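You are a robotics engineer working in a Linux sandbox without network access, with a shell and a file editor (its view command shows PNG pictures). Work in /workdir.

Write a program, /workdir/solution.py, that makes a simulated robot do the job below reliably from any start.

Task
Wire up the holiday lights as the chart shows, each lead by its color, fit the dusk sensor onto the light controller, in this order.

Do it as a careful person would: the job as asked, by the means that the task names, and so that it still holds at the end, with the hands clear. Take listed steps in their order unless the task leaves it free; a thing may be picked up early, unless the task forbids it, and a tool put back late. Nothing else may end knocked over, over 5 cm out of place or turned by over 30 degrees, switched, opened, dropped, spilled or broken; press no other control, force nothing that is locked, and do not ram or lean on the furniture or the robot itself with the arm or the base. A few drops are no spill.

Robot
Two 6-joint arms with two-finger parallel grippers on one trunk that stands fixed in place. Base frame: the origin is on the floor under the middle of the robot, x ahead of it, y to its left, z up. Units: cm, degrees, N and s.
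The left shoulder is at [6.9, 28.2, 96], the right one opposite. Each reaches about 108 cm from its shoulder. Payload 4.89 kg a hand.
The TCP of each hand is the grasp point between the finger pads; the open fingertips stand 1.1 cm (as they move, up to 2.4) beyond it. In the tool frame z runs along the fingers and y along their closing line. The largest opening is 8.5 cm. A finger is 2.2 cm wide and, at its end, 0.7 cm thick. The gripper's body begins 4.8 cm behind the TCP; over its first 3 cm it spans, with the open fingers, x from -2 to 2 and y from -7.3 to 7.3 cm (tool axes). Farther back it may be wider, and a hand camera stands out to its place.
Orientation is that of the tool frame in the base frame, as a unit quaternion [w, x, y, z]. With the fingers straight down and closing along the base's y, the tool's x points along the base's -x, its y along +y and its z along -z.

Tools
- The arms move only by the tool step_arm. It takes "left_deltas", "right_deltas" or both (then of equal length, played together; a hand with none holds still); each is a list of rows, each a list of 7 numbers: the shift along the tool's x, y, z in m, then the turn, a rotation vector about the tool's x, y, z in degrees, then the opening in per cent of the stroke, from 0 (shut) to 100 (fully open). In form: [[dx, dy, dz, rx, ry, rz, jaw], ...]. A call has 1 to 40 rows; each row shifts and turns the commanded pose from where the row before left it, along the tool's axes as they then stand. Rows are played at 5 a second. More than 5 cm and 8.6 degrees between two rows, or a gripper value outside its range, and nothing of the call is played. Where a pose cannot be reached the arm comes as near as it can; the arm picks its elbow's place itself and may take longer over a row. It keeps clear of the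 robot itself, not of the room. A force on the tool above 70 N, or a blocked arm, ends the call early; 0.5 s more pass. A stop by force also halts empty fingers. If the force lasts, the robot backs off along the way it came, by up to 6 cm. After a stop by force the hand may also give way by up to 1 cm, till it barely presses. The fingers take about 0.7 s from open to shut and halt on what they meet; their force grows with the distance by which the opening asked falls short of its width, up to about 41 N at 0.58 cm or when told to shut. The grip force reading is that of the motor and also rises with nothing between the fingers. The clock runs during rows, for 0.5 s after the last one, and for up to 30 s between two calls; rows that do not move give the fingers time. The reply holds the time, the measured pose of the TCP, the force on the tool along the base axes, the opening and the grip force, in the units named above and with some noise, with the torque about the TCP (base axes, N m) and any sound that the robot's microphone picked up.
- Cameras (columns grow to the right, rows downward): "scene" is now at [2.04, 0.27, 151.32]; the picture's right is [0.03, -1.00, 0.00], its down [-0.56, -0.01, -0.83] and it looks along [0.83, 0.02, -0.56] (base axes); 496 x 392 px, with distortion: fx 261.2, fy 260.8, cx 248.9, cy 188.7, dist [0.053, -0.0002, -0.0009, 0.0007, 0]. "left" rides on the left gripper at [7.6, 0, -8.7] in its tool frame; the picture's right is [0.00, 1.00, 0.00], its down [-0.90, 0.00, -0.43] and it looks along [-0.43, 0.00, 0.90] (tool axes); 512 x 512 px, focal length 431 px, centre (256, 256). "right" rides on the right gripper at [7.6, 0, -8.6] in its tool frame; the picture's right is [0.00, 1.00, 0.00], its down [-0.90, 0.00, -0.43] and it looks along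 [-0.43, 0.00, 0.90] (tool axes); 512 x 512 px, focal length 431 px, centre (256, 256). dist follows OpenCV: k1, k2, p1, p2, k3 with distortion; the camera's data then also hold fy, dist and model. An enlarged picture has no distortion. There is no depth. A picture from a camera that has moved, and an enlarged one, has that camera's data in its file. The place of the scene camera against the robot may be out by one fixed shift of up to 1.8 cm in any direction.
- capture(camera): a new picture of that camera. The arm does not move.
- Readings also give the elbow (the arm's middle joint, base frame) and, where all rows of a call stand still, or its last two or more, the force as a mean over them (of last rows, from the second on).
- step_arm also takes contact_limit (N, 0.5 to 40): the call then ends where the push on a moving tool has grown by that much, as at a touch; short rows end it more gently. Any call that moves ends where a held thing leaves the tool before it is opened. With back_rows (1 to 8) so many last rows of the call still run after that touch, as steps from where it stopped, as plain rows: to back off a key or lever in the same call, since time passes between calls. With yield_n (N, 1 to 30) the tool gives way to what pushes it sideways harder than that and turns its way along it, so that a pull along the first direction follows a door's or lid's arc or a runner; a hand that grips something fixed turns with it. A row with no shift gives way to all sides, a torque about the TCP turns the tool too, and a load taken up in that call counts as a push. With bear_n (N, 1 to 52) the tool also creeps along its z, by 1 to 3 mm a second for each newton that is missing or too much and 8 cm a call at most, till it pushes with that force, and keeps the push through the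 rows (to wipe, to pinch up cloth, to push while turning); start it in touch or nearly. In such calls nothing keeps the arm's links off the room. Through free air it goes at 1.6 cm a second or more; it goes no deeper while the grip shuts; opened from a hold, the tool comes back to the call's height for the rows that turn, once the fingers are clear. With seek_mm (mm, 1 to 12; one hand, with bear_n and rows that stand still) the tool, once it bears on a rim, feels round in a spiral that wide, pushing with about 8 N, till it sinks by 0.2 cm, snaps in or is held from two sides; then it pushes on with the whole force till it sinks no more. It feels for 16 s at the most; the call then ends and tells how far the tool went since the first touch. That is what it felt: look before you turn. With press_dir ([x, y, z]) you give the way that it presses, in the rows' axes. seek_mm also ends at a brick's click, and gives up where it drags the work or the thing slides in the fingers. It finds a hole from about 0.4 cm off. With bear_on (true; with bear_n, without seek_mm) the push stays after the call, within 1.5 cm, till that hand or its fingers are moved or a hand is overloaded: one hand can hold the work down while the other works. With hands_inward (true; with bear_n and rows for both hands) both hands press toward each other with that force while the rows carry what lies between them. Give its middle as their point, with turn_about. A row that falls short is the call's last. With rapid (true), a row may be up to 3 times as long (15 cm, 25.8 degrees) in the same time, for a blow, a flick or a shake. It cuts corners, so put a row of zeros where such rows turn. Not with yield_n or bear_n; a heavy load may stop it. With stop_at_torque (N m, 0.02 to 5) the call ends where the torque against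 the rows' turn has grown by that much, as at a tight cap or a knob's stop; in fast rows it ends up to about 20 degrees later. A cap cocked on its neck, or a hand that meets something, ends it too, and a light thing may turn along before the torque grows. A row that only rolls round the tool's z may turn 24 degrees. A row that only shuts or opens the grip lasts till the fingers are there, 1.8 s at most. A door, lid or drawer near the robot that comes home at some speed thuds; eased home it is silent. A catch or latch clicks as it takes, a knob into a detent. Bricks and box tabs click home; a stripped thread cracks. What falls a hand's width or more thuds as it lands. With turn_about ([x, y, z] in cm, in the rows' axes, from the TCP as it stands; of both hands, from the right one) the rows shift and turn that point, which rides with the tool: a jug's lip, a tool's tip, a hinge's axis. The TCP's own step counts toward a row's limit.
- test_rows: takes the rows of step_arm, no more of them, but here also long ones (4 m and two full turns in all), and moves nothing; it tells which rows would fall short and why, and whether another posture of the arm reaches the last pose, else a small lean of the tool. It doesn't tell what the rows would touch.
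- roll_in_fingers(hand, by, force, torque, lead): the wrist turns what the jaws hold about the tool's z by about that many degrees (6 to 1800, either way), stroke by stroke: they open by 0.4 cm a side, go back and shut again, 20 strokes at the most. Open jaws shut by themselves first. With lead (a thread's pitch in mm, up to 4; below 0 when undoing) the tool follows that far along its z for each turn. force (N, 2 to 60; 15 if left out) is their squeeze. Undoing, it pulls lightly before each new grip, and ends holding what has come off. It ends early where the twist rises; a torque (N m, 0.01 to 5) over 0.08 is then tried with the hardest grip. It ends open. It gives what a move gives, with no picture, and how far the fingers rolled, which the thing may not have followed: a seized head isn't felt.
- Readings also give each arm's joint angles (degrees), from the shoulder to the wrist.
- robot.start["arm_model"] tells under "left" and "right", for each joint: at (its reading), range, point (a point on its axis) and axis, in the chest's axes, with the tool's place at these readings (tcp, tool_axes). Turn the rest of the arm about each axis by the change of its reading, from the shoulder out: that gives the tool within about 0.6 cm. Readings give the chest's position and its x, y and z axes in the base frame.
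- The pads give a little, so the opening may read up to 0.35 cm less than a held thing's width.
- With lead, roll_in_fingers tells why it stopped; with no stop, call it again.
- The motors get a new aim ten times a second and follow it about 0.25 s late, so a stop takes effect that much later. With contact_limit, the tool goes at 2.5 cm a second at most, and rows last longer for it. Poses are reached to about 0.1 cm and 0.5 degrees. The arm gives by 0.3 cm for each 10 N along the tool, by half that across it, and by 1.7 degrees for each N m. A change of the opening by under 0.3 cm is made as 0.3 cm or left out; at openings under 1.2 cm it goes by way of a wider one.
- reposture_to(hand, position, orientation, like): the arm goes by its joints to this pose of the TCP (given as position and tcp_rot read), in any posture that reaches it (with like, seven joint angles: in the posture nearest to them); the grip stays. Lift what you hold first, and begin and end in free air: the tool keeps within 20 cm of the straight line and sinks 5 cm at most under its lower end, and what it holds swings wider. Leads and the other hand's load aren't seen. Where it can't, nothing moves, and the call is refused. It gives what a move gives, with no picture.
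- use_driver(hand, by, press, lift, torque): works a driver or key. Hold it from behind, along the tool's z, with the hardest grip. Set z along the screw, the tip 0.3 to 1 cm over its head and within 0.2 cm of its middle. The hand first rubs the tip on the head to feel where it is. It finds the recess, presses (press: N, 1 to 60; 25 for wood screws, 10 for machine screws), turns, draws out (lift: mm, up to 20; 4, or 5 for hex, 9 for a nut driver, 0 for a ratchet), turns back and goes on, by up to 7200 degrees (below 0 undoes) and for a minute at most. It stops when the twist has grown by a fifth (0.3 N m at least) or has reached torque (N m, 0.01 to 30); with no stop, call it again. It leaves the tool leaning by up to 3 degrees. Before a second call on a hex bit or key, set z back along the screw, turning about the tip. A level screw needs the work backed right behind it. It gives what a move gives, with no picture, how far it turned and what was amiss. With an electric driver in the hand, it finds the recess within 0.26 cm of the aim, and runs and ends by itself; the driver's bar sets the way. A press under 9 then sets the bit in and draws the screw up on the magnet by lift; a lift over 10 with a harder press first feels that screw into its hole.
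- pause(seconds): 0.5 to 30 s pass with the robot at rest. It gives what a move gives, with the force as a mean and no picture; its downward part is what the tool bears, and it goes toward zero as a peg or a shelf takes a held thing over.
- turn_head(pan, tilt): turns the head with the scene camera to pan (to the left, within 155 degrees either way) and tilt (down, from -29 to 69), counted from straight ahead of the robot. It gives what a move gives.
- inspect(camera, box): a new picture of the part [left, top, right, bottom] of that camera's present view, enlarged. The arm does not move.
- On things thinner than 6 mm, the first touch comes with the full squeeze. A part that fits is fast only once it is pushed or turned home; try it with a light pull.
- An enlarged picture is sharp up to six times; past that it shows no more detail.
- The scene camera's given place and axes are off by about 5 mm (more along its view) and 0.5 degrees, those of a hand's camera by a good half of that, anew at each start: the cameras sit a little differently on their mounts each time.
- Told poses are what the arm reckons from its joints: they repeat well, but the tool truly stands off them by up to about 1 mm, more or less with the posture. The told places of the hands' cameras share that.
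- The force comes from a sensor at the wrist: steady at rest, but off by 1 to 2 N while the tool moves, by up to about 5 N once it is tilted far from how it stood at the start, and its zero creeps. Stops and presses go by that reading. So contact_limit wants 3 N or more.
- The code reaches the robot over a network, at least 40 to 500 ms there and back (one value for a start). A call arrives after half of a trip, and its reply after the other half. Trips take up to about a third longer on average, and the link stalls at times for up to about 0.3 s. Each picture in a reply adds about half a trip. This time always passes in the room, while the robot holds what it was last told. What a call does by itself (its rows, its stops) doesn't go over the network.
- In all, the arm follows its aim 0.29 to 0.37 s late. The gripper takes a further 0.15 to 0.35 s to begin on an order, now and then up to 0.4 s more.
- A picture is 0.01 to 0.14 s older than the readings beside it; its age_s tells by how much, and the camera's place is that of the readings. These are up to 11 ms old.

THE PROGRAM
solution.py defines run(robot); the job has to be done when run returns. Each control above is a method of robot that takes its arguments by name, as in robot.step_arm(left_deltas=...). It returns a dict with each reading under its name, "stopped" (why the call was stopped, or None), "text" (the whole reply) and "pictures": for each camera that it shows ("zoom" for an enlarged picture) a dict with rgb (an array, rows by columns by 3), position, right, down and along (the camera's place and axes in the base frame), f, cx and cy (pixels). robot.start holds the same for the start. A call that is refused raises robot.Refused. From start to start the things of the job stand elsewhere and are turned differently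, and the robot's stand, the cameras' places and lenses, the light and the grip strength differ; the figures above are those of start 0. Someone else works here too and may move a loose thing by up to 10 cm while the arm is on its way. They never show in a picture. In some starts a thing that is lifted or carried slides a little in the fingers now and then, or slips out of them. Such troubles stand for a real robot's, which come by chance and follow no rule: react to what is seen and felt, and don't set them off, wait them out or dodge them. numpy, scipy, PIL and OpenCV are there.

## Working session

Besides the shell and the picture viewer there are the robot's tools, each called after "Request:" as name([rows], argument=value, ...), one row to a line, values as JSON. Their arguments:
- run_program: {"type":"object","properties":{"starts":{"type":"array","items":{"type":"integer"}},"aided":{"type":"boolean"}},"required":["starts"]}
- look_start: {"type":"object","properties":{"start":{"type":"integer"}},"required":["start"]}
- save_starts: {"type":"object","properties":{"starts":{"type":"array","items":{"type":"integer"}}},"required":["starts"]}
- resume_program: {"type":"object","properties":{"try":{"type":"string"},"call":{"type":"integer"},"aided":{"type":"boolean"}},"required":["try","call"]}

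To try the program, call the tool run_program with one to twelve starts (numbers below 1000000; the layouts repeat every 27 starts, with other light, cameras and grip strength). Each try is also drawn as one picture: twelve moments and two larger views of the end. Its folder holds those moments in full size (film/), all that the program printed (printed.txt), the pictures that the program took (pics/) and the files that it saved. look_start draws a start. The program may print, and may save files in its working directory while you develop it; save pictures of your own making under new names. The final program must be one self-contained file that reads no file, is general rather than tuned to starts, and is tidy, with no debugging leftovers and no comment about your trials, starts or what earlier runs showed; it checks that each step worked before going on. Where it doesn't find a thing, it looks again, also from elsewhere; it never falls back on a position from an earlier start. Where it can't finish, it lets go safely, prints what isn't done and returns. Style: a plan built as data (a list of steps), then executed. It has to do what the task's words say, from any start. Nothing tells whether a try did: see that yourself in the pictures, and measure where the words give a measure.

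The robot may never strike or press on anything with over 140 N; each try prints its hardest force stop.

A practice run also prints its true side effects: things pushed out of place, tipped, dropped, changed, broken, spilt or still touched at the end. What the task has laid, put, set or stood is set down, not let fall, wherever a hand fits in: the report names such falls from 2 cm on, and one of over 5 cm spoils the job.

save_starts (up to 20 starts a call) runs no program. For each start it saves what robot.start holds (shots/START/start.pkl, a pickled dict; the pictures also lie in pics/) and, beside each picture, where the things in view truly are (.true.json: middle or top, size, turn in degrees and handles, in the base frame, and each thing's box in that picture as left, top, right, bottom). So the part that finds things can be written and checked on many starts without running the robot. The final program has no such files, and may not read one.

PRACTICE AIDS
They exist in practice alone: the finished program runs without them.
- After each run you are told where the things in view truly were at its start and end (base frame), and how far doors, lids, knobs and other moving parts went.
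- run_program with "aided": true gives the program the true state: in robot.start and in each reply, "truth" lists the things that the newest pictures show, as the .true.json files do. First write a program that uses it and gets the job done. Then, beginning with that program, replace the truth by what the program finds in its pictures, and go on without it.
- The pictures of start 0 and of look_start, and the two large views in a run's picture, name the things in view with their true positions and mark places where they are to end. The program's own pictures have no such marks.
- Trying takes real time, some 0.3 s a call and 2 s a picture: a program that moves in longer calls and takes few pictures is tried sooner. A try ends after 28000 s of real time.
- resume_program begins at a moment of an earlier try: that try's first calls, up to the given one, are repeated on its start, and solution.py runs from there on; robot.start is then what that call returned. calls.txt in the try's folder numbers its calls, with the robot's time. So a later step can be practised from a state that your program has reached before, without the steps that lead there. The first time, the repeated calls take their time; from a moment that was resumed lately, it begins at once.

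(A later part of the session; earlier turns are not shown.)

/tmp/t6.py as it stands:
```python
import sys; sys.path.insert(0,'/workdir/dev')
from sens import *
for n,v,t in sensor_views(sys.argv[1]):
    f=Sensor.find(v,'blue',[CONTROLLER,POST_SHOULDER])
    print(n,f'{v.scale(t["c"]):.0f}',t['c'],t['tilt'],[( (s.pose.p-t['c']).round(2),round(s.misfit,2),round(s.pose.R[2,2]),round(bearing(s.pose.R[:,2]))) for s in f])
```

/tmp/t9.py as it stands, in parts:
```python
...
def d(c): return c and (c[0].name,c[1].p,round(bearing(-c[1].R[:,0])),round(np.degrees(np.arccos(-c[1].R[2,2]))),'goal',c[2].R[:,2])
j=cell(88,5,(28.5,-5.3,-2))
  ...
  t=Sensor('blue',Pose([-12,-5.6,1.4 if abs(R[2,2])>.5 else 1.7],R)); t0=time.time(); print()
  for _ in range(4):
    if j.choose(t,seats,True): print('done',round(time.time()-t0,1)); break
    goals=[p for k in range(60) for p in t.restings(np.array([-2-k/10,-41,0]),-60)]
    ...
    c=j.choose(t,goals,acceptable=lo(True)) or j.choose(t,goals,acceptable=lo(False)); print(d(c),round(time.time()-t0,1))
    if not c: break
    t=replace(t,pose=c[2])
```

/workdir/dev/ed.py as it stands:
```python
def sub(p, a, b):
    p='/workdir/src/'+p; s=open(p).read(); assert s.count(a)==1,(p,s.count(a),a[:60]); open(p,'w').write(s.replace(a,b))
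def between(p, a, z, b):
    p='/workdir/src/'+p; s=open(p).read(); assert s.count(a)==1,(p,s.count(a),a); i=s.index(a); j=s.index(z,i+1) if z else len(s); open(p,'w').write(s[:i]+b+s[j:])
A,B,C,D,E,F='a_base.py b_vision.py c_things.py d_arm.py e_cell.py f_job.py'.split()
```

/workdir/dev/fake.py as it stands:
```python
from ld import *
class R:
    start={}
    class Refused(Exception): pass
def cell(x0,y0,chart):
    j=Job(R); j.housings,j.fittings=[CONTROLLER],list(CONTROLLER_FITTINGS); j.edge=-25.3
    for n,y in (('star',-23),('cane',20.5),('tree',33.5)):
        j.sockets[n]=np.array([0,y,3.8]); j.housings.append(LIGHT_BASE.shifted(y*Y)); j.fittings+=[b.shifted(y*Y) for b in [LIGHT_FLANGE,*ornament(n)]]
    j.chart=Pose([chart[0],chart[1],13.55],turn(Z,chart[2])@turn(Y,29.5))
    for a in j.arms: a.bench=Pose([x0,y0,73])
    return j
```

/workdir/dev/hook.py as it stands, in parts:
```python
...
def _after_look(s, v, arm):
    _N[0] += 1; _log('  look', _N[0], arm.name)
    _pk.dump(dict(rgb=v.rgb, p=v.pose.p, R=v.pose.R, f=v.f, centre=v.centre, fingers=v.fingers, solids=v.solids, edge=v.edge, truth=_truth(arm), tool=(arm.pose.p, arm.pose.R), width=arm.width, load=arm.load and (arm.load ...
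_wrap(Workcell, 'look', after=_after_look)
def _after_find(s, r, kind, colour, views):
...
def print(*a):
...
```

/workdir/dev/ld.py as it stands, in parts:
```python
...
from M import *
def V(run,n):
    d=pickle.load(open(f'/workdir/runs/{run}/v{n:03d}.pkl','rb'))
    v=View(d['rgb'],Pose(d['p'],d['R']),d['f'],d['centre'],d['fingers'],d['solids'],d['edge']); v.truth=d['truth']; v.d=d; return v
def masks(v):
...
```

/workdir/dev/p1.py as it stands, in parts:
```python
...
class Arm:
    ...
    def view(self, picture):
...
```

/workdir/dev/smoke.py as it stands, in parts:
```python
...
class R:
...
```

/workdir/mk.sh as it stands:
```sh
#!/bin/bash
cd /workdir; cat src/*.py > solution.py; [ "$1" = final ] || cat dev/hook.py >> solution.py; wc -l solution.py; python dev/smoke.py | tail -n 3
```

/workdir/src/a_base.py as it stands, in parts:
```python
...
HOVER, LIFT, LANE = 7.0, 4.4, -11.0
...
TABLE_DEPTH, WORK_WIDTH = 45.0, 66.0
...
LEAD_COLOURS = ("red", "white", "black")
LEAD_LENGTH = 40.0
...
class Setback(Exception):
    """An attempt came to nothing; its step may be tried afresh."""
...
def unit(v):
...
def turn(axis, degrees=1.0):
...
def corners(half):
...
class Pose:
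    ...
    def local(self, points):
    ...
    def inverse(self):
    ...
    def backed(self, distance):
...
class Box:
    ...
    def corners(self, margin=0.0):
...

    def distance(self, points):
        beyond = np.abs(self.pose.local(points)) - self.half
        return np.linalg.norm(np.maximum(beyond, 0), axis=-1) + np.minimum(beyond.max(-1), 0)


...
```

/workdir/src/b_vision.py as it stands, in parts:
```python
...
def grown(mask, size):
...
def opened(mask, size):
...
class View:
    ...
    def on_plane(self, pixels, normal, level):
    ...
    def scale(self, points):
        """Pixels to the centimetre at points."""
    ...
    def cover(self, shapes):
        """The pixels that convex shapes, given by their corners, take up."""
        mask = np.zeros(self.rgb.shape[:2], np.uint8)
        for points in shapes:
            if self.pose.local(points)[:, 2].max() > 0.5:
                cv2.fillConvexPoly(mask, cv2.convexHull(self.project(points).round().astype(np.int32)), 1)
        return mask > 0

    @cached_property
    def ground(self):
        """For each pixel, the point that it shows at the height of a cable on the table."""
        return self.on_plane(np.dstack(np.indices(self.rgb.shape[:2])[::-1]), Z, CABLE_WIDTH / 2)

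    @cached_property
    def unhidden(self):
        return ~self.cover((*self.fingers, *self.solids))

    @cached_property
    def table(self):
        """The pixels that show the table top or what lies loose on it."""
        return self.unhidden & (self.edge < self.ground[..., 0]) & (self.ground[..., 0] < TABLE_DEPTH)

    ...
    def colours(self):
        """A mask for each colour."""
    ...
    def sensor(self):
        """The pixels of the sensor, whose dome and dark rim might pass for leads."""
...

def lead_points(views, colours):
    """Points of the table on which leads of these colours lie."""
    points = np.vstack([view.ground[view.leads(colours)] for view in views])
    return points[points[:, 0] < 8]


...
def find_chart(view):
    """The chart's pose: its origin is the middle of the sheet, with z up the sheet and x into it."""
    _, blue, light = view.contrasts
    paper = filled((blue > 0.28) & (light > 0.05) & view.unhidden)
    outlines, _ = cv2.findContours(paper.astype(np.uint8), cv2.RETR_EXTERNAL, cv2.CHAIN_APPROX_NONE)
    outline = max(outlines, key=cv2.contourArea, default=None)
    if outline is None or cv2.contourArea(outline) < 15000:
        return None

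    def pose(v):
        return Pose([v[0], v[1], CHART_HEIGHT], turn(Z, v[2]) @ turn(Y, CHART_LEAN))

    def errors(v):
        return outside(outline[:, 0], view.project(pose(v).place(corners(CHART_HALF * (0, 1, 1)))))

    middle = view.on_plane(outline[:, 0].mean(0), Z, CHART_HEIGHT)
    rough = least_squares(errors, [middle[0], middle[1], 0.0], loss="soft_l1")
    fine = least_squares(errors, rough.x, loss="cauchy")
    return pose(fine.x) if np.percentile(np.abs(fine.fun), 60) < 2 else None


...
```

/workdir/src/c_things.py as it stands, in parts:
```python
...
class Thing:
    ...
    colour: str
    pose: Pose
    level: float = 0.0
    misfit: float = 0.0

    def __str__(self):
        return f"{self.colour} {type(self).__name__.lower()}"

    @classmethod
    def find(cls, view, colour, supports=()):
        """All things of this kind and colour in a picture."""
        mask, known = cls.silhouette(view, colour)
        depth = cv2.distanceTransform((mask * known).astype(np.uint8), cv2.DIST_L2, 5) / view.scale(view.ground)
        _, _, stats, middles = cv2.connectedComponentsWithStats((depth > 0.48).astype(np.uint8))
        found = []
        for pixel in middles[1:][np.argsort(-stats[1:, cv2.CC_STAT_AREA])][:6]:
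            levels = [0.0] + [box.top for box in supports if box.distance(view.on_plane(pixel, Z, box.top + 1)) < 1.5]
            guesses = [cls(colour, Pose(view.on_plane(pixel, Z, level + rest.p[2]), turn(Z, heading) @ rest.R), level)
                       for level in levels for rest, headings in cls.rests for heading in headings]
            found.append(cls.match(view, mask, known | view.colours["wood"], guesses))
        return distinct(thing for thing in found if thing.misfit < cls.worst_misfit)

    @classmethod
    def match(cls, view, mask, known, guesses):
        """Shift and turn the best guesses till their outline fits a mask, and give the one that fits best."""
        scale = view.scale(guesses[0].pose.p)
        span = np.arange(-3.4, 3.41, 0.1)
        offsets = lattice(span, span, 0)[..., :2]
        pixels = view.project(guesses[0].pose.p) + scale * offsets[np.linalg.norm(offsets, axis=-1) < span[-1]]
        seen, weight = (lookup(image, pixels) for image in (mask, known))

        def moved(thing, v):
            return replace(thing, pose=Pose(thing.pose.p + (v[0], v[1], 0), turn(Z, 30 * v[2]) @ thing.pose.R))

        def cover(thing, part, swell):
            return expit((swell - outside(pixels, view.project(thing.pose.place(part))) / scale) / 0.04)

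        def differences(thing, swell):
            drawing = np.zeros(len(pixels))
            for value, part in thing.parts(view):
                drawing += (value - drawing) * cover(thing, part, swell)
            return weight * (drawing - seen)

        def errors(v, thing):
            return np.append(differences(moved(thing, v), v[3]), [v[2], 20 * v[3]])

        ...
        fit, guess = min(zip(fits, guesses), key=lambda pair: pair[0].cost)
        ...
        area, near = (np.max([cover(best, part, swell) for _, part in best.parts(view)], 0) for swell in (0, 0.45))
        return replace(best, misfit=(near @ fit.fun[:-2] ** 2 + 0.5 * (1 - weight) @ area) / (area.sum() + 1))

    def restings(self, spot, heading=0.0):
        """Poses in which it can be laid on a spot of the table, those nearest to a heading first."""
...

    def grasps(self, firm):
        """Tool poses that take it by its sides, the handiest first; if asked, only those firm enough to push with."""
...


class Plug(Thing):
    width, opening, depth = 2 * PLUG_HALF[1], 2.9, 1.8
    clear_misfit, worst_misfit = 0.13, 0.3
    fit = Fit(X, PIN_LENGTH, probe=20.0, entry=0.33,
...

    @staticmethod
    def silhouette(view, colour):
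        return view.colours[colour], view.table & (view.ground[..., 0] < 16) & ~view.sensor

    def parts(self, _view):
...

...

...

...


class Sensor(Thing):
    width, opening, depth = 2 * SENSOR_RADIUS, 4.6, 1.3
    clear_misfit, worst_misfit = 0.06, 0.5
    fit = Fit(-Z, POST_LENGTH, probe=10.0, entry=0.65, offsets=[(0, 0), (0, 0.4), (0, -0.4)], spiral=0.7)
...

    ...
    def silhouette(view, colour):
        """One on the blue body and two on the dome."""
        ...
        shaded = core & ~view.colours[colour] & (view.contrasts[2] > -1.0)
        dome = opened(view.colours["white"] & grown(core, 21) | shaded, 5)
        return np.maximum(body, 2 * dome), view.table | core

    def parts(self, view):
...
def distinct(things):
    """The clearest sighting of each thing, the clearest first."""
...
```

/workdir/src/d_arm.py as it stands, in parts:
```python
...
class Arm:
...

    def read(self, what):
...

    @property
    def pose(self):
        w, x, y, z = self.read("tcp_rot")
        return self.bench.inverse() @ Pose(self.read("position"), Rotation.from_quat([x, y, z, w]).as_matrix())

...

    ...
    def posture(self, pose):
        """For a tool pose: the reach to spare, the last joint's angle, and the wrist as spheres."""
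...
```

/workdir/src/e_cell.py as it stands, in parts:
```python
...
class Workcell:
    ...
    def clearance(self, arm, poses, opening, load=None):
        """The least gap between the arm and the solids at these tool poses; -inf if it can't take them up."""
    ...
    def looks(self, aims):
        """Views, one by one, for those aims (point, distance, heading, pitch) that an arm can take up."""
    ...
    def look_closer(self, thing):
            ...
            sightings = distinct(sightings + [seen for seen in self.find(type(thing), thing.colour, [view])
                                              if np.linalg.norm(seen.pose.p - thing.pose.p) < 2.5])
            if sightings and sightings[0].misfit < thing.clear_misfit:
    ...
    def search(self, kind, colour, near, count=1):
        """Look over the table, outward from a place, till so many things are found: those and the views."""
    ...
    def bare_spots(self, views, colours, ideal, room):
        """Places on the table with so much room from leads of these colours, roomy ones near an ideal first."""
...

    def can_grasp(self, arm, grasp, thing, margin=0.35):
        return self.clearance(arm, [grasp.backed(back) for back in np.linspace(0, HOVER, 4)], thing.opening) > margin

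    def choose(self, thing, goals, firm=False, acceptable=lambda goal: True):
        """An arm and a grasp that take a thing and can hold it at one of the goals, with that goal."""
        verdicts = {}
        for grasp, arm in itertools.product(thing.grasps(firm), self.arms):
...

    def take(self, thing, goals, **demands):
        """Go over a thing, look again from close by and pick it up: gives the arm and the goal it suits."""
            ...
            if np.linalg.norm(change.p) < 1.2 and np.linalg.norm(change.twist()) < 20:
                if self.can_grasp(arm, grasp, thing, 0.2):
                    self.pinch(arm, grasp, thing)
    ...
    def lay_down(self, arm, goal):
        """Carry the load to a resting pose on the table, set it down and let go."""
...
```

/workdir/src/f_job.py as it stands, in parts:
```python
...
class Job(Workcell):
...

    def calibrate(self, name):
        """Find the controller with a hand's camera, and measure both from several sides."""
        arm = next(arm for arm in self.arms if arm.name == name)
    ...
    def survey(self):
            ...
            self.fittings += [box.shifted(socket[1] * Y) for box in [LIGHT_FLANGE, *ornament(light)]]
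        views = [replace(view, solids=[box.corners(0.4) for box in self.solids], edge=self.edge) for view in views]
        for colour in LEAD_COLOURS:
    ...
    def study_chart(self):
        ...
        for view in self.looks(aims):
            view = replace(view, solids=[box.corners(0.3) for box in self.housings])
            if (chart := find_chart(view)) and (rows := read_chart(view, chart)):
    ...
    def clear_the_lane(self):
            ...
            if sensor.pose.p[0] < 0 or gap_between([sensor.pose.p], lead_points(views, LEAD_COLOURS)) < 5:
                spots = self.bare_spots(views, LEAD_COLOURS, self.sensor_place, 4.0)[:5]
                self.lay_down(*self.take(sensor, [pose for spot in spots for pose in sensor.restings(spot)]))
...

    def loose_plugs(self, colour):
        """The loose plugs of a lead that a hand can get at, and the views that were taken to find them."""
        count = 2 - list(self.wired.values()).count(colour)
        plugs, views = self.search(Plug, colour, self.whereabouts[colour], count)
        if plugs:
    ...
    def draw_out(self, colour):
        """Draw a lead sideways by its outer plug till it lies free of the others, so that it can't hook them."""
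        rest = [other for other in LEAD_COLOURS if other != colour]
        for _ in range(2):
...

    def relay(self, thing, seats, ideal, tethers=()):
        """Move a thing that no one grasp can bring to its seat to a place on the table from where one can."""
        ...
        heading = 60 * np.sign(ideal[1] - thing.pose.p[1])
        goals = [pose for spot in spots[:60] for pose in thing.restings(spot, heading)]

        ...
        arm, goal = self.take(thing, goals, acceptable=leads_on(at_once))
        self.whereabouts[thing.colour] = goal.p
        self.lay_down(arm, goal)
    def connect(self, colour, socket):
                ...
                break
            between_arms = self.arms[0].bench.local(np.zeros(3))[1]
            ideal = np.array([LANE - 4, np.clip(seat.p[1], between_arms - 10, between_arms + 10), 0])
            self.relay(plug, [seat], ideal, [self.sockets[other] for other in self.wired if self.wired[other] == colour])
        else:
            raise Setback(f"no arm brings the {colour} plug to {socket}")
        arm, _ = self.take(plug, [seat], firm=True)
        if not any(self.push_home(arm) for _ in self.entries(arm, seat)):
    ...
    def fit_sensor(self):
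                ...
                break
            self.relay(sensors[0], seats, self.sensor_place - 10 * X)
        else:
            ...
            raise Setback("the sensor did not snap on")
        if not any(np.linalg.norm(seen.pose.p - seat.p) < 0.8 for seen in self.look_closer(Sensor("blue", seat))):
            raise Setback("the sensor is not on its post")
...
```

```bash
cd /workdir/dev && python - <<'EOF'
from ed import *
between(E,"        verdicts = {}","    def take",'''        ups = np.reshape([goal.R[2] for goal in goals], (-1, 3))
        refused = set()
        for grasp in thing.grasps(firm):
            hold = thing.pose.inverse() @ grasp
            from_above = np.flatnonzero((ups @ hold.R[:, 2] < -0.64) & (np.abs(ups @ hold.R[:, 1]) < 0.15))
            for arm in self.arms:
                if len(from_above) and self.can_grasp(arm, grasp, thing):
                    for k in from_above:
                        if k not in refused and self.can_grasp(arm, goals[k] @ hold, thing, reach=2.0):
                            if acceptable(goals[k]):
                                return arm, grasp, goals[k]
                            refused.add(k)
        return None

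''')
between(E,"    def can_grasp","    def choose",'''    def can_grasp(self, arm, grasp, thing, margin=0.35, reach=0.3):
        """Whether an arm gets to a grasp with a margin from the solids, and with some reach to spare."""
        way = (grasp.backed(back) for back in np.linspace(0, HOVER, 5))
        return arm.posture(grasp)[0] > reach and self.clearance(arm, way, thing.opening) > margin

''')
sub(E,"self.can_grasp(arm, grasp, thing, 0.2)","self.can_grasp(arm, grasp, thing, margin=0.2, reach=0.1)")
between(F,"        goals = [pose for spot in spots[:60]","        self.whereabouts[thing.colour]",'''        arm, goal = self.take(plug, [pose for spot in spots[:60] for pose in plug.restings(spot, heading)],
                              acceptable=lambda pose: self.choose(replace(plug, pose=pose), [seat], firm=True))
''')
between(F,"    def relay(self","        arm, goal = self.take(plug, [pose for spot in spots[:60]",'''    def relay(self, plug, seat):
        """Move a plug that no one grasp can bring to its seat to a place on the table from where one can."""
        between_arms = self.arms[0].bench.local(np.zeros(3))[1]
        ideal = np.array([LANE - 4, np.clip(seat.p[1], between_arms - 10, between_arms + 10), 0])
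        views = list(self.looks([(ideal, 46, 0, 8)]))
        spots = [spot for spot in self.bare_spots(views, other_leads(plug.colour), ideal, plug.opening / 2 + 1.2)
                 if all(8 < np.linalg.norm(spot - tether) < LEAD_LENGTH - 10 for tether in self.tethers(plug.colour))]
        heading = 60 * np.sign(ideal[1] - plug.pose.p[1])
''')
sub(F,"self.whereabouts[thing.colour] = goal.p","self.whereabouts[plug.colour] = goal.p")
between(F,"            between_arms = self.arms[0].bench.local(np.zeros(3))[1]\n            ideal","        else:\n            raise Setback(f\"no arm","            self.relay(plug, seat)\n")
sub(F,'''    def loose_plugs(self, colour):''','''    def tethers(self, colour):
        """The sockets that a lead is plugged into."""
        return [self.sockets[socket] for socket in self.wired if self.wired[socket] == colour]

    def loose_plugs(self, colour):''')
sub(F,'''        count = 2 - list(self.wired.values()).count(colour)
        plugs, views = self.search(Plug, colour, self.whereabouts[colour], count)''','''        plugs, views = self.search(Plug, colour, self.whereabouts[colour], 2 - len(self.tethers(colour)))''')
sub(F,"        rest = [other for other in LEAD_COLOURS if other != colour]","        rest = other_leads(colour)")
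sub(B,"def lead_points(",'''def other_leads(colour):
    return [other for other in LEAD_COLOURS if other != colour]


def lead_points(''')
between(F,"                spots = self.bare_spots(views, LEAD_COLOURS, self.sensor_place","    def tethers",'''                self.set_aside(sensor)

    def set_aside(self, sensor):
        """Put the sensor beyond the last light: upright, or else lying so that the next grasp can right it."""
        ideal = np.array([6, min(socket[1] for socket in self.sockets.values()) - 18, 0])
        spots = self.bare_spots(list(self.looks([(ideal - 8 * X, 44, 0, 8)])), LEAD_COLOURS, ideal, 4.0)[:3]
        for rest, heading, choices in ((0, 0, 12), (1, 180, 3), (1, 180, 12)):
            goals = [pose for spot in spots for pose in sensor.restings(spot, heading, rest)[:choices]]
            if self.choose(sensor, goals):
                break
        self.lay_down(*self.take(sensor, goals))
        self.whereabouts["blue"] = ideal

''')
between(F,"\n    @property\n    def sensor_place","\n    def calibrate","")
sub(F,"self.relay(sensors[0], seats, self.sensor_place - 10 * X)","self.set_aside(sensors[0])")
sub(F,'''        for _ in range(4):
            sensors''','''        for _ in range(5):
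            sensors''')
between(C,"    def restings","    def grasps",'''    def restings(self, spot, heading, rest=0):
        """Poses in which it can be laid on a spot of the table, those nearest to a heading first."""
        pose, _ = self.rests[rest]
        return [Pose(spot + pose.p, turn(Z, heading + spin) @ pose.R) for spin in sorted(range(-150, 181, 30), key=abs)]

''')
between(C,"        mask, known = cls.silhouette(view, colour)","    @classmethod\n    def match",'''        mask, known = cls.silhouette(view, colour)
        depth = cv2.distanceTransform((mask * known).astype(np.uint8), cv2.DIST_L2, 5) / view.scale(view.ground)
        _, _, stats, middles = cv2.connectedComponentsWithStats((depth > 0.48).astype(np.uint8))

        def at_level(pixel, level):
            guesses = [cls(colour, Pose(view.on_plane(pixel, Z, level + rest.p[2]), turn(Z, heading) @ rest.R), level)
                       for rest, headings in cls.rests for heading in headings]
            return cls.match(view, mask, ~view.cover(view.fingers) if level else known | view.colours["wood"], guesses)

        found = []
        for pixel in middles[1:][np.argsort(-stats[1:, cv2.CC_STAT_AREA])][:6]:
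            levels = [0.0] + [box.top for box in supports if box.distance(view.on_plane(pixel, Z, box.top + 1.4)) < 1.6]
            found.append(min((at_level(pixel, level) for level in levels), key=lambda thing: thing.misfit))
        return distinct(thing for thing in found if thing.misfit < cls.worst_misfit)

''')
sub(C,"(1 - weight) @ area) / (area.sum() + 1))","(1 - weight) @ area + 1) / (area.sum() + 1))")
EOF
cd ..; ./mk.sh; python /tmp/t6.py '01[246]*' | sed 's/np.float64//g;s/array//g' | awk '{k=$3$4$5$2; if(c[k]++<1)print}' | grep -v '1\...\? *\] 0 \[.*, 1, 0)\]'; python - <<'E'
s=open('/tmp/t9.py').read()
i=s.index("    goals="); j=s.index("    if not c")
open('/tmp/t9.py','w').write(s[:i]+'''    for rest,hd,n in ((0,0,12),(1,180,3),(1,180,12)):
        if c:=j.choose(t,[p for k in range(3) for p in t.restings(np.array([6-k,-41,0]),hd,rest)[:n]]): break
    print(d(c),round(time.time()-t0,1))
'''+s[j:])
E
timeout 100 python /tmp/t9.py | sed 's/np.float64//g;s/array//g'
```

```text
1416 solution.py
undefined set() unused set()
Not done: calibrate the left hand; calibrate the right hand; survey the bench; m
2_1:62 11 [-14.18  -1.03   1.67] 94 [(([-0.02, -0.03,  0.03]), (0.02), 0, -10)]
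2_1:64 22 [-14.23  -1.12   1.65] 94 [(([0.16, 0.14, 0.05]), (0.03), 0, -10)]
2_1:65 11 [-14.23  -1.12   1.65] 94 [(([0.02, 0.06, 0.05]), (0.01), 0, -11)]
4_2:22 26 [ 6.62 -7.16  9.09] 22 [(([45.59, -0.83, -7.39]), (0.0), 0, -50)]
4_2:23 22 [ 6.62 -7.16  9.09] 22 [(([ 7.02, -0.46, -7.69]), (0.08), 1, 0)]
4_9:21 25 [ 7.   -6.94  8.57] 0 [(([35.13, -0.46, -6.87]), (0.0), 0, -46)]
4_9:22 21 [ 7.   -6.94  8.57] 0 [(([ 7.02, -0.16, -7.17]), (0.15), 1, 0)]
6_18:15 13 [ 13.39 -17.03   1.37] 0 [(([-0.05,  0.07,  0.03]), (0.34), -1, 1)]
6_18:58 17 [ 7.01 -7.12  8.57] 0 [(([-0.07,  0.11,  0.03]), (0.06), 1, 0)]
6_2:58 17 [ 6.99 -6.97  8.61] 0 [(([-0.06, -0.06, -0.01]), (0.06), 1, 0)]
6_3:57 17 [ 7.03 -7.02  8.63] 0 [(([-0.09,  0.  , -0.03]), (0.05), 1, 0)]
6_6:64 11 [-12.    -5.58   1.32] 180 [(([0.11, 0.06, 0.08]), (0.03), -1, -2)]

('right', ([-12.87,  -5.6 ,   3.07]), 0, 42, 'goal', ([0., 1., 0.])) 1.3
('right', ([  6.  , -41.11,   3.  ]), 90, 5, 'goal', ([-0.87,  0.5 ,  0.  ])) 1.3
('right', ([  5.25, -40.57,   2.67]), 150, 42, 'goal', ([0., 0., 1.])) 1.3
done 1.3

('right', ([-11.66,  -5.6 ,   2.96]), -180, 15, 'goal', ([-1.,  0.,  0.])) 0.0
('right', ([  5.13, -41.  ,   2.67]), 0, 42, 'goal', ([0., 0., 1.])) 0.0
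done 0.1

('right', ([-11.83,  -5.31,   2.96]), -120, 15, 'goal', ([-1.,  0.,  0.])) 0.0
('right', ([  5.13, -41.  ,   2.67]), 0, 42, 'goal', ([0., 0., 1.])) 0.1
done 0.1

('right', ([-12.43,  -4.85,   2.67]), 120, 42, 'goal', ([0., 0., 1.])) 0.0
done 0.0

('right', ([-12.87,  -5.6 ,   2.67]), 180, 42, 'goal', ([0., 0., 1.])) 0.0
done 0.0

('right', ([-12.  ,  -6.47,   2.67]), -90, 42, 'goal', ([0., 0., 1.])) 0.0
done 0.0
```

```bash
cd /workdir/dev && python - <<'EOF'
from ed import *
sub(A,'''    def distance(self, points):''','''    def may_hide(self, point, eye):
        """False where a point and an eye lie before the same face."""
        a, b = self.pose.local([point, eye])
        return not ((a * b > 0) & (np.minimum(np.abs(a), np.abs(b)) > self.half)).any()

    def distance(self, points):''')
sub(B,'''    @cached_property
    def unhidden(self):
        return ~self.cover((*self.fingers, *self.solids))
''','''    def unhidden(self, point=None):
        """The pixels without fingers and solids; given a point, only the solids before it count."""
        solids = [box.corners(0.25) for box in self.solids if point is None or box.may_hide(point, self.pose.p)]
        return ~self.cover((*self.fingers, *solids))
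''')
sub(B,"return self.unhidden & ","return self.unhidden() & ")
sub(B,"& view.unhidden)","& view.unhidden())")
sub(E,'''fingers,
                    [box.corners(0.25) for box in self.solids], self.edge)''','''fingers, self.solids, self.edge)''')
sub(F,"solids=[box.corners(0.4) for box in self.solids]","solids=self.solids")
sub(F,"solids=[box.corners(0.3) for box in self.housings]","solids=self.housings")
sub(C,'''        mask, known = cls.silhouette(view, colour)
        depth = cv2.distanceTransform((mask * known).astype''','''        mask = cls.silhouette(view, colour)
        depth = cv2.distanceTransform(mask.astype''')
sub(C,'''cls.match(view, mask, ~view.cover(view.fingers) if level else known | view.colours["wood"], guesses)''','''cls.match(view, mask, guesses[0].telling(view) | view.colours["wood"], guesses)''')
sub(C,'''    def silhouette(view, colour):
        return view.colours[colour], view.table & (view.ground[..., 0] < 16) & ~view.sensor
''','''    def telling(view):
        """The pixels that tell whether it is there."""
        return view.table & (view.ground[..., 0] < 16) & ~view.sensor

    @classmethod
    def silhouette(cls, view, colour):
        return view.colours[colour] & cls.telling(view)
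''')
sub(C,'''        dome = opened(view.colours["white"] & grown(core, 21) | shaded, 5)
        return np.maximum(body, 2 * dome), view.table | core
''','''        dome = opened(view.colours["white"] & (core | grown(core, 21) & view.table) | shaded, 5)
        return np.maximum(body, 2 * dome) * (view.ground[..., 0] < TABLE_DEPTH)

    def telling(self, view):
        return view.unhidden(self.pose.p)
''')
s=open('hook.py').read()
s=s.replace("solids=v.solids,","solids=[b.corners(.25) for b in v.solids],")
open('hook.py','w').write(s)
s=open('ld.py').read()
s=s.replace("d['fingers'],d['solids'],","d['fingers'],[tobox(c) for c in d['solids']],").replace("def V(run,n):","""def tobox(c):
    E=np.array([c[4]-c[0],c[2]-c[0],c[1]-c[0]]); return Box(Pose(c.mean(0),unit(E).T),np.linalg.norm(E,axis=1)/2-.25)
def V(run,n):""")
open('ld.py','w').write(s)
EOF
cd ..; ./mk.sh; python /tmp/t6.py '01[246]*' | sed 's/np.float64//g;s/array//g' | awk '{k=$3$4$5$2; if(c[k]++<1)print}' | grep -v '1\...\? *\] 0 \[.*(0.0.), 1, 0)\]'
```

```text
1429 solution.py
undefined set() unused set()
Not done: calibrate the left hand; calibrate the right hand; survey the bench; m
2_1:62 11 [-14.18  -1.03   1.67] 94 [(([-0.02, -0.03,  0.03]), (0.02), 0, -10)]
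2_1:64 22 [-14.23  -1.12   1.65] 94 [(([0.16, 0.14, 0.05]), (0.03), 0, -10)]
2_1:65 11 [-14.23  -1.12   1.65] 94 [(([0.02, 0.06, 0.05]), (0.01), 0, -11)]
2_23:74 12 [  7.79 -40.09   1.43] 0 [(([-0.06,  0.12, -0.03]), (0.27), -1, 7)]
2_6:15 12 [ 16.29 -11.4    1.37] 0 [(([ 0.81, -0.3 ,  0.03]), (0.41), 1, 0)]
2_6:54 11 [ 16.29 -11.4    1.37] 0 [(([-8.65,  3.1 ,  7.53]), (0.2), 0, -95)]
4_2:22 26 [ 6.62 -7.16  9.09] 22 [(([ 1.04,  0.07, -1.69]), (0.42), -1, -6)]
4_2:23 22 [ 6.62 -7.16  9.09] 22 [(([ 0.23, -0.15, -0.49]), (0.18), 1, 0)]
4_9:21 25 [ 7.   -6.94  8.57] 0 [(([-0.67, -0.16, -0.87]), (0.36), 0, -18)]
4_9:22 21 [ 7.   -6.94  8.57] 0 [(([-0.03, -0.06,  0.03]), (0.06), 1, 0)]
6_13:18 9 [13.99 -2.01  1.35] 0 [(([-0.02,  0.  ,  0.05]), (0.22), 1, 0)]
6_13:58 16 [13.95 -1.99  1.31] 0 [(([0.12, 0.03, 0.09]), (0.11), 1, 0)]
6_13:62 10 [13.95 -1.99  1.31] 0 [(([0.01, 0.  , 0.09]), (0.22), 1, 0)]
6_18:15 13 [ 13.39 -17.03   1.37] 0 [(([-0.03,  0.08,  0.03]), (0.44), -1, 1)]
6_18:54 12 [ 13.39 -17.03   1.37] 0 [(([0.01, 0.04, 0.03]), (0.2), 1, 0)]
6_18:58 17 [ 7.01 -7.12  8.57] 0 [(([-0.07,  0.11,  0.03]), (0.06), 1, 0)]
6_2:15 15 [  7.94 -34.47   1.41] 0 [(([-0.04, -0.05, -0.01]), (0.16), -1, -3)]
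6_2:54 12 [  7.94 -34.47   1.41] 0 [(([-0.03,  0.02, -0.01]), (0.15), 1, 0)]
6_2:58 17 [ 6.99 -6.97  8.61] 0 [(([-0.05, -0.06, -0.01]), (0.06), 1, 0)]
6_3:53 17 [  8.19 -42.02   1.43] 0 [(([ 0.  ,  0.07, -0.03]), (0.11), 1, 0)]
6_3:57 17 [ 7.03 -7.02  8.63] 0 [(([-0.09,  0.01, -0.03]), (0.05), 1, 0)]
6_6:15 12 [ 16.29 -11.41   1.36] 0 [(([ 0.82, -0.34,  0.04]), (0.42), 1, 0)]
6_6:52 11 [ 16.29 -11.41   1.36] 0 [(([-8.66,  3.13,  7.54]), (0.21), 0, -96)]
6_6:64 11 [-12.    -5.58   1.32] 180 [(([0.11, 0.06, 0.08]), (0.03), -1, -2)]
```

```bash
cd /workdir/dev && python - <<'EOF'
from ed import *
sub(E,"np.linalg.norm(seen.pose.p - thing.pose.p) < 2.5])","np.linalg.norm(seen.pose.p - thing.pose.p) < thing.doubt])")
sub(C,"clear_misfit, worst_misfit = 0.13, 0.3","clear_misfit, worst_misfit, doubt = 0.13, 0.3, 2.5")
sub(C,"clear_misfit, worst_misfit = 0.06, 0.5","clear_misfit, worst_misfit, doubt = 0.08, 0.5, 15.0")
sub(F,"seen.pose.p - seat.p) < 0.8","seen.pose.p - seat.p) < 1.5")
EOF
cd ..; ./mk.sh
```

```text
1429 solution.py
undefined set() unused set()
Not done: calibrate the left hand; calibrate the right hand; survey the bench; m
```

Request:
run_program(starts=[33,40,4,5,7,8,9,10,11,12], aided=true)

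```text
start 33: the program ran to its end; ended at 831 s after 295 calls; force stops 0; side effects: none; picture: runs/018_start33/film.png
truly, at the start (base frame, cm): red lead middle [72.3, 5.1, 73.3]; red plug middle [83.6, 13.1, 73.7], turned -101.0 degrees; red plug middle [79.8, -6.6, 73.7], turned -101.0 degrees; white lead middle [61.4, 26.3, 72.4]; white plug middle [67.7, 38.6, 73.7], turned -74.0 degrees; white plug middle [73.2, 19.4, 73.7], turned -74.0 degrees; black lead middle [69.8, -22.3, 73.3]; black plug middle [81.9, -15.7, 73.7], turned -108.0 degrees; black plug middle [75.9, -34.7, 73.7], turned -108.0 degrees; light controller middle [93.0, 5.0, 77.2], turned -90.0 degrees
truly, at the end (base frame, cm): red lead middle [78.7, 24.7, 75.2]; white lead middle [78.9, -8.6, 75.0]; white plug middle [86.6, -18.0, 76.8], turned -91.0 degrees; white plug middle [86.6, 5.0, 76.8], turned -90.0 degrees; black lead middle [79.3, 13.9, 74.9]; black plug middle [86.6, -1.0, 76.8], turned -91.0 degrees; light controller middle [93.0, 5.0, 77.2], turned -90.0 degrees
Done.

start 40: the program ran to its end; ended at 883 s after 370 calls; force stops 0; side effects: none; picture: runs/018_start40/film.png
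truly, at the start (base frame, cm): red lead middle [66.5, 8.8, 73.3]; red plug middle [73.1, 21.0, 73.7], turned -75.0 degrees; red plug middle [78.4, 1.7, 73.7], turned -75.0 degrees; white lead middle [58.0, 17.0, 72.9]; white plug middle [67.8, 26.7, 73.7], turned -92.0 degrees; white plug middle [67.1, 6.7, 73.7], turned -92.0 degrees; black lead middle [73.8, -29.3, 73.3]; black plug middle [77.4, -15.9, 73.7], turned -61.0 degrees; black plug middle [87.0, -33.5, 73.7], turned -61.0 degrees; light controller middle [88.0, 0.0, 77.2], turned -90.0 degrees
truly, at the end (base frame, cm): red lead middle [73.7, 19.7, 75.2]; red plug middle [81.6, 33.5, 76.8], turned -90.0 degrees; white lead middle [74.1, -13.1, 75.7]; white plug middle [81.6, -23.0, 76.8], turned -91.0 degrees; white plug middle [81.5, -0.1, 76.8], turned -89.0 degrees; black lead middle [74.4, 9.0, 74.7]; black plug middle [81.5, -6.0, 76.8], turned -91.0 degrees; black plug middle [81.5, 20.5, 76.7], turned -90.0 degrees; light controller middle [88.0, 0.0, 77.2], turned -90.0 degrees
Not done: fit the dusk sensor

start 4: the program ran to its end; ended at 661 s after 278 calls; force stops 0; side effects: none; picture: runs/018_start4/film.png
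truly, at the start (base frame, cm): red lead middle [62.4, -7.3, 73.3]; red plug middle [75.5, -2.9, 73.7], turned -118.0 degrees; red plug middle [66.2, -20.6, 73.7], turned -118.0 degrees; white lead middle [61.0, 20.7, 73.3]; white plug middle [73.2, 27.3, 73.7], turned -108.0 degrees; white plug middle [67.1, 8.3, 73.7], turned -108.0 degrees; black lead middle [67.8, -30.6, 73.3]; black plug middle [76.9, -38.2, 73.7], turned -90.0 degrees; light controller middle [88.0, -10.0, 77.2], turned -90.0 degrees; dusk sensor middle [78.4, -30.8, 74.4], turned -146.0 degrees
truly, at the end (base frame, cm): red lead middle [73.7, 9.7, 75.1]; red plug middle [81.6, 23.5, 76.8], turned -90.0 degrees; white lead middle [74.3, -23.1, 75.6]; white plug middle [81.6, -33.0, 76.8], turned -91.0 degrees; black lead middle [74.2, -1.3, 75.2]; light controller middle [88.0, -10.0, 77.2], turned -90.0 degrees
Done.

start 5: the program ran to its end; ended at 691 s after 301 calls; force stops 0; side effects: none; picture: runs/018_start5/film.png
truly, at the start (base frame, cm): red lead middle [66.5, -5.6, 73.3]; red plug middle [73.1, 6.5, 73.7], turned -75.0 degrees; red plug middle [78.3, -12.8, 73.7], turned -75.0 degrees; white lead middle [65.2, 19.4, 73.3]; white plug middle [68.4, 32.9, 73.7], turned -60.0 degrees; white plug middle [78.5, 15.6, 73.7], turned -60.0 degrees; black lead middle [71.1, -28.2, 73.3]; black plug middle [81.7, -37.0, 73.7], turned -83.0 degrees; light controller middle [88.0, 0.0, 77.2], turned -90.0 degrees
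truly, at the end (base frame, cm): red lead middle [73.7, 19.8, 75.0]; red plug middle [81.6, 33.5, 76.8], turned -90.0 degrees; white lead middle [76.4, -14.9, 74.7]; white plug middle [81.6, -23.0, 76.8], turned -90.0 degrees; black lead middle [74.8, 9.2, 74.7]; black plug middle [81.6, -6.0, 76.8], turned -91.0 degrees; light controller middle [88.0, 0.0, 77.2], turned -90.0 degrees
Not done: fit the dusk sensor

start 7: the program ran to its end; ended at 637 s after 272 calls; force stops 0; side effects: none; picture: runs/018_start7/film.png
truly, at the start (base frame, cm): red lead middle [66.3, -4.0, 73.3]; red plug middle [74.4, 7.1, 73.7], turned -82.0 degrees; red plug middle [77.1, -12.7, 73.7], turned -82.0 degrees; white lead middle [67.3, 27.8, 73.3]; white plug middle [77.5, 37.1, 73.7], turned -94.0 degrees; white plug middle [76.1, 17.1, 73.7], turned -94.0 degrees; black lead middle [56.2, -26.1, 72.7]; black plug middle [65.3, -15.7, 73.7], turned -88.0 degrees; black plug middle [66.1, -35.7, 73.7], turned -88.0 degrees; light controller middle [88.0, 0.0, 77.2], turned -90.0 degrees; dusk sensor middle [79.6, -40.6, 74.4], turned 139.0 degrees
truly, at the end (base frame, cm): red lead middle [73.7, 19.7, 75.2]; white lead middle [74.7, -14.2, 74.9]; white plug middle [81.6, -23.0, 76.8], turned -91.0 degrees; black lead middle [74.6, 9.0, 74.8]; black plug middle [81.6, -6.0, 76.8], turned -90.0 degrees; light controller middle [88.0, 0.0, 77.2], turned -90.0 degrees
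Done.

start 8: the program ran to its end; ended at 823 s after 306 calls; force stops 0; side effects: none; picture: runs/018_start8/film.png
truly, at the start (base frame, cm): red lead middle [69.1, 6.3, 73.3]; red plug middle [81.3, 12.8, 73.7], turned -108.0 degrees; red plug middle [75.0, -6.2, 73.7], turned -108.0 degrees; white lead middle [68.4, 27.9, 73.3]; white plug middle [74.1, 40.5, 73.7], turned -71.0 degrees; white plug middle [80.7, 21.6, 73.7], turned -71.0 degrees; black lead middle [79.0, -21.6, 73.3]; black plug middle [86.4, -10.0, 73.7], turned -79.0 degrees; black plug middle [90.3, -29.6, 73.7], turned -79.0 degrees; light controller middle [93.0, 5.0, 77.2], turned -90.0 degrees; dusk sensor middle [83.3, -17.4, 74.4], turned 81.0 degrees
truly, at the end (base frame, cm): red lead middle [78.7, 24.7, 75.0]; white lead middle [81.5, -3.3, 76.3]; white plug middle [86.6, -18.0, 76.8], turned -91.0 degrees; white plug middle [86.6, 5.0, 76.8], turned -90.0 degrees; black lead middle [79.8, 14.1, 74.8]; black plug middle [86.6, -1.0, 76.8], turned -90.0 degrees; light controller middle [93.0, 5.0, 77.2], turned -90.0 degrees
Done.

start 9: the program ran to its end; ended at 748 s after 299 calls; force stops 0; side effects: none; picture: runs/018_start9/film.png
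truly, at the start (base frame, cm): red lead middle [66.4, 9.0, 73.3]; red plug middle [78.4, 15.8, 73.7], turned -107.0 degrees; red plug middle [72.6, -3.3, 73.7], turned -107.0 degrees; white lead middle [64.3, 18.8, 73.4]; white plug middle [72.6, 29.9, 73.7], turned -83.0 degrees; white plug middle [75.1, 10.0, 73.7], turned -84.0 degrees; black lead middle [66.2, -24.3, 73.3]; black plug middle [73.0, -12.3, 73.7], turned -76.0 degrees; black plug middle [77.9, -31.7, 73.7], turned -76.0 degrees; light controller middle [88.0, 5.0, 77.2], turned -90.0 degrees; dusk sensor middle [93.9, -28.6, 74.4], turned -171.0 degrees
truly, at the end (base frame, cm): red lead middle [73.7, 24.7, 75.2]; red plug middle [81.6, 38.5, 76.8], turned -90.0 degrees; white lead middle [74.9, -9.3, 74.9]; white plug middle [81.6, -18.0, 76.8], turned -90.0 degrees; white plug middle [81.6, 4.9, 76.8], turned -89.0 degrees; black lead middle [74.6, 14.1, 74.8]; black plug middle [81.6, -1.0, 76.8], turned -91.0 degrees; black plug middle [81.6, 25.5, 76.8], turned -90.0 degrees; light controller middle [88.0, 5.0, 77.2], turned -90.0 degrees
Done.

start 10: the program ran to its end; ended at 788 s after 282 calls; force stops 0; side effects: none; picture: runs/018_start10/film.png
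truly, at the start (base frame, cm): red lead middle [62.5, 3.7, 73.3]; red plug middle [66.7, 16.9, 73.7], turned -64.0 degrees; red plug middle [75.5, -1.1, 73.7], turned -64.0 degrees; white lead middle [65.3, 39.1, 73.3]; white plug middle [78.4, 43.4, 73.7], turned -118.0 degrees; white plug middle [69.0, 25.8, 73.7], turned -118.0 degrees; black lead middle [73.7, -29.4, 73.3]; black plug middle [77.8, -16.2, 73.7], turned -64.0 degrees; black plug middle [86.7, -34.2, 73.7], turned -64.0 degrees; light controller middle [88.0, 5.0, 77.2], turned -90.0 degrees; dusk sensor middle [76.4, -29.1, 74.4], turned -117.0 degrees
truly, at the end (base frame, cm): red lead middle [73.7, 24.8, 75.2]; white lead middle [78.3, -3.0, 77.9]; white plug middle [81.6, -18.0, 76.8], turned -91.0 degrees; white plug middle [81.6, 4.9, 76.8], turned -90.0 degrees; black lead middle [74.6, 14.1, 74.7]; black plug middle [81.5, -1.0, 76.8], turned -91.0 degrees; light controller middle [88.0, 5.0, 77.2], turned -90.0 degrees
Done.

start 11: the program ran to its end; ended at 718 s after 274 calls; force stops 0; side effects: none; picture: runs/018_start11/film.png
truly, at the start (base frame, cm): red lead middle [65.0, 3.0, 73.3]; red plug middle [77.1, 9.7, 73.7], turned -107.0 degrees; red plug middle [71.1, -9.4, 73.7], turned -107.0 degrees; white lead middle [67.0, 32.9, 73.3]; white plug middle [78.7, 40.4, 73.7], turned -104.0 degrees; white plug middle [74.0, 20.9, 73.7], turned -104.0 degrees; black lead middle [66.7, -20.2, 73.3]; black plug middle [78.6, -11.2, 73.7], turned -103.0 degrees; black plug middle [74.2, -30.7, 73.7], turned -103.0 degrees; light controller middle [88.0, 0.0, 77.2], turned -90.0 degrees
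truly, at the end (base frame, cm): red lead middle [73.7, 19.7, 75.2]; white lead middle [78.0, -8.0, 77.7]; white plug middle [81.5, -23.0, 76.8], turned -92.0 degrees; black lead middle [74.3, 8.6, 75.0]; black plug middle [81.6, 20.5, 76.8], turned -90.0 degrees; light controller middle [88.0, 0.0, 77.2], turned -90.0 degrees
Done.

start 12: the program ran to its end; ended at 702 s after 278 calls; force stops 0; side effects: none; picture: runs/018_start12/film.png
truly, at the start (base frame, cm): red lead middle [73.1, 4.2, 73.3]; red plug middle [83.5, 13.4, 73.7], turned -95.0 degrees; red plug middle [81.8, -6.5, 73.7], turned -95.0 degrees; white lead middle [66.3, 37.4, 73.3]; white plug middle [77.9, 44.9, 73.7], turned -103.0 degrees; white plug middle [73.4, 25.5, 73.7], turned -103.0 degrees; black lead middle [69.8, -19.9, 73.3]; black plug middle [79.8, -10.4, 73.7], turned -93.0 degrees; black plug middle [78.9, -30.4, 73.7], turned -93.0 degrees; light controller middle [93.0, 5.0, 77.2], turned -90.0 degrees; dusk sensor middle [88.8, -37.2, 74.4], turned -114.0 degrees
truly, at the end (base frame, cm): red lead middle [78.7, 24.7, 75.1]; red plug middle [86.6, 38.5, 76.8], turned -90.0 degrees; white lead middle [80.8, -9.8, 74.8]; white plug middle [86.5, -18.0, 76.8], turned -90.0 degrees; white plug middle [86.6, 4.9, 76.8], turned -89.0 degrees; black lead middle [79.4, 13.9, 74.7]; black plug middle [86.6, -1.0, 76.8], turned -91.0 degrees; black plug middle [86.6, 25.5, 76.8], turned -90.0 degrees; light controller middle [93.0, 5.0, 77.2], turned -90.0 degrees
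Done.
```

```bash
cd /workdir && python dev/sum.py 018
```

```text
018_start10 ^^ok1 ^ok1 ^^ok1 ^ok1 ^^ok1 ^ok1 ^ok1
018_start11 ^ok1 ^ok1 ^^ok1 ^ok1 ^^ok1 ^ok1 ^ok1
018_start12 ^ok1 ^ok1 ^^ok1 ^ok1 ^^ok1 ^ok1 ^ok1
018_start33 ^ok1 ^ok1 ^^ok1 ^ok1 ^^ok1 ^ok1 ^^ok1
018_start4 ^^ok1 ^ok1 ^^ok1 ^ok1 ^^ok1 ^ok1 ^ok1
018_start40 ^^ok1 ^ok1 ^^ok1 ^ok1 ^^ok1 ^ok1 
  !651 v61 fit dusk sensor: no grasp suits the blue sensor; + + + + + + +
018_start5 
  !92 v26 read chart: the chart can't be read; ^ok1 ^ok1 ^^ok1 ^ok1 ^^ok1 ^ok1 
  !604 v65 fit dusk sensor: no grasp suits the blue sensor; + + + + + + +
018_start7 ^^ok1 ^ok1 ^^ok1 ^ok1 ^ok1 ^ok1 ^ok1
018_start8 ^^^ok1 ^ok1 ^^ok1 ^ok1 ^^ok1 ^ok1 ^ok1
018_start9 ^^^ok1 ^ok1 ^^ok1 ^ok1 ^^ok1 ^ok1 ^ok1
```

```bash
cd /workdir && for s in 40 5; do awk '/STEP fit the dusk/{f=1} f' runs/018_start$s/log.txt | grep -v '    \. ' | head -13 | cut -c1-130; echo; done; python dev/show.py 5 256 018_5:18,19,21,27,65 018_40:58,59,61,61m
```

```text
[610] STEP fit the dusk sensor cpu22
[622]   look 57 right
[622]    found blue sensor [14.07 -1.96  1.4 ] hd5 up1 mis0.19 | true [14.01 -1.92  1.33] hd-4 tilt0
[625]   look 58 right
[625]    found blue sensor [14.02 -1.97  1.4 ] hd-6 up1 mis0.10 | true [14.01 -1.92  1.33] hd-4 tilt0
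[635]   look 59 left
[635]    found blue sensor [9.54 1.67 7.7 ] hd42 up0 mis0.25
[643]   look 60 right
[643]  take blue sensor [14.02 -1.97  1.4 ] hd-6 up1 mis0.10
[651]   look 61 right
[651]    found blue sensor [ 9.2  -1.82  7.7 ] hd-78 up0 mis0.27
[651] SETBACK no grasp suits the blue sensor
[651] PRINT fit the dusk sensor: no grasp suits the blue sensor

[587] STEP fit the dusk sensor cpu21
[598]   look 64 right
[598]    found blue sensor [ 12.14 -12.19   1.4 ] hd0 up1 mis0.03 | true [ 12.14 -12.1    1.45] hd84 tilt0
[598]  take blue sensor [ 12.14 -12.19   1.4 ] hd0 up1 mis0.03
[604]   look 65 right
[604]    found blue sensor [ 7.73 -8.9   8.9 ] hd35 up0 mis0.23
[604] SETBACK no grasp suits the blue sensor
[604] PRINT fit the dusk sensor: no grasp suits the blue sensor
[604]  let_go
[604] STEP fit the dusk sensor cpu22
[610]   look 66 right
[610]    found blue sensor [ 12.15 -12.2    1.4 ] hd1 up1 mis0.03 | true [ 12.14 -12.1    1.45] hd84 tilt0
[610]  take blue sensor [ 12.15 -12.2    1.4 ] hd1 up1 mis0.03
```

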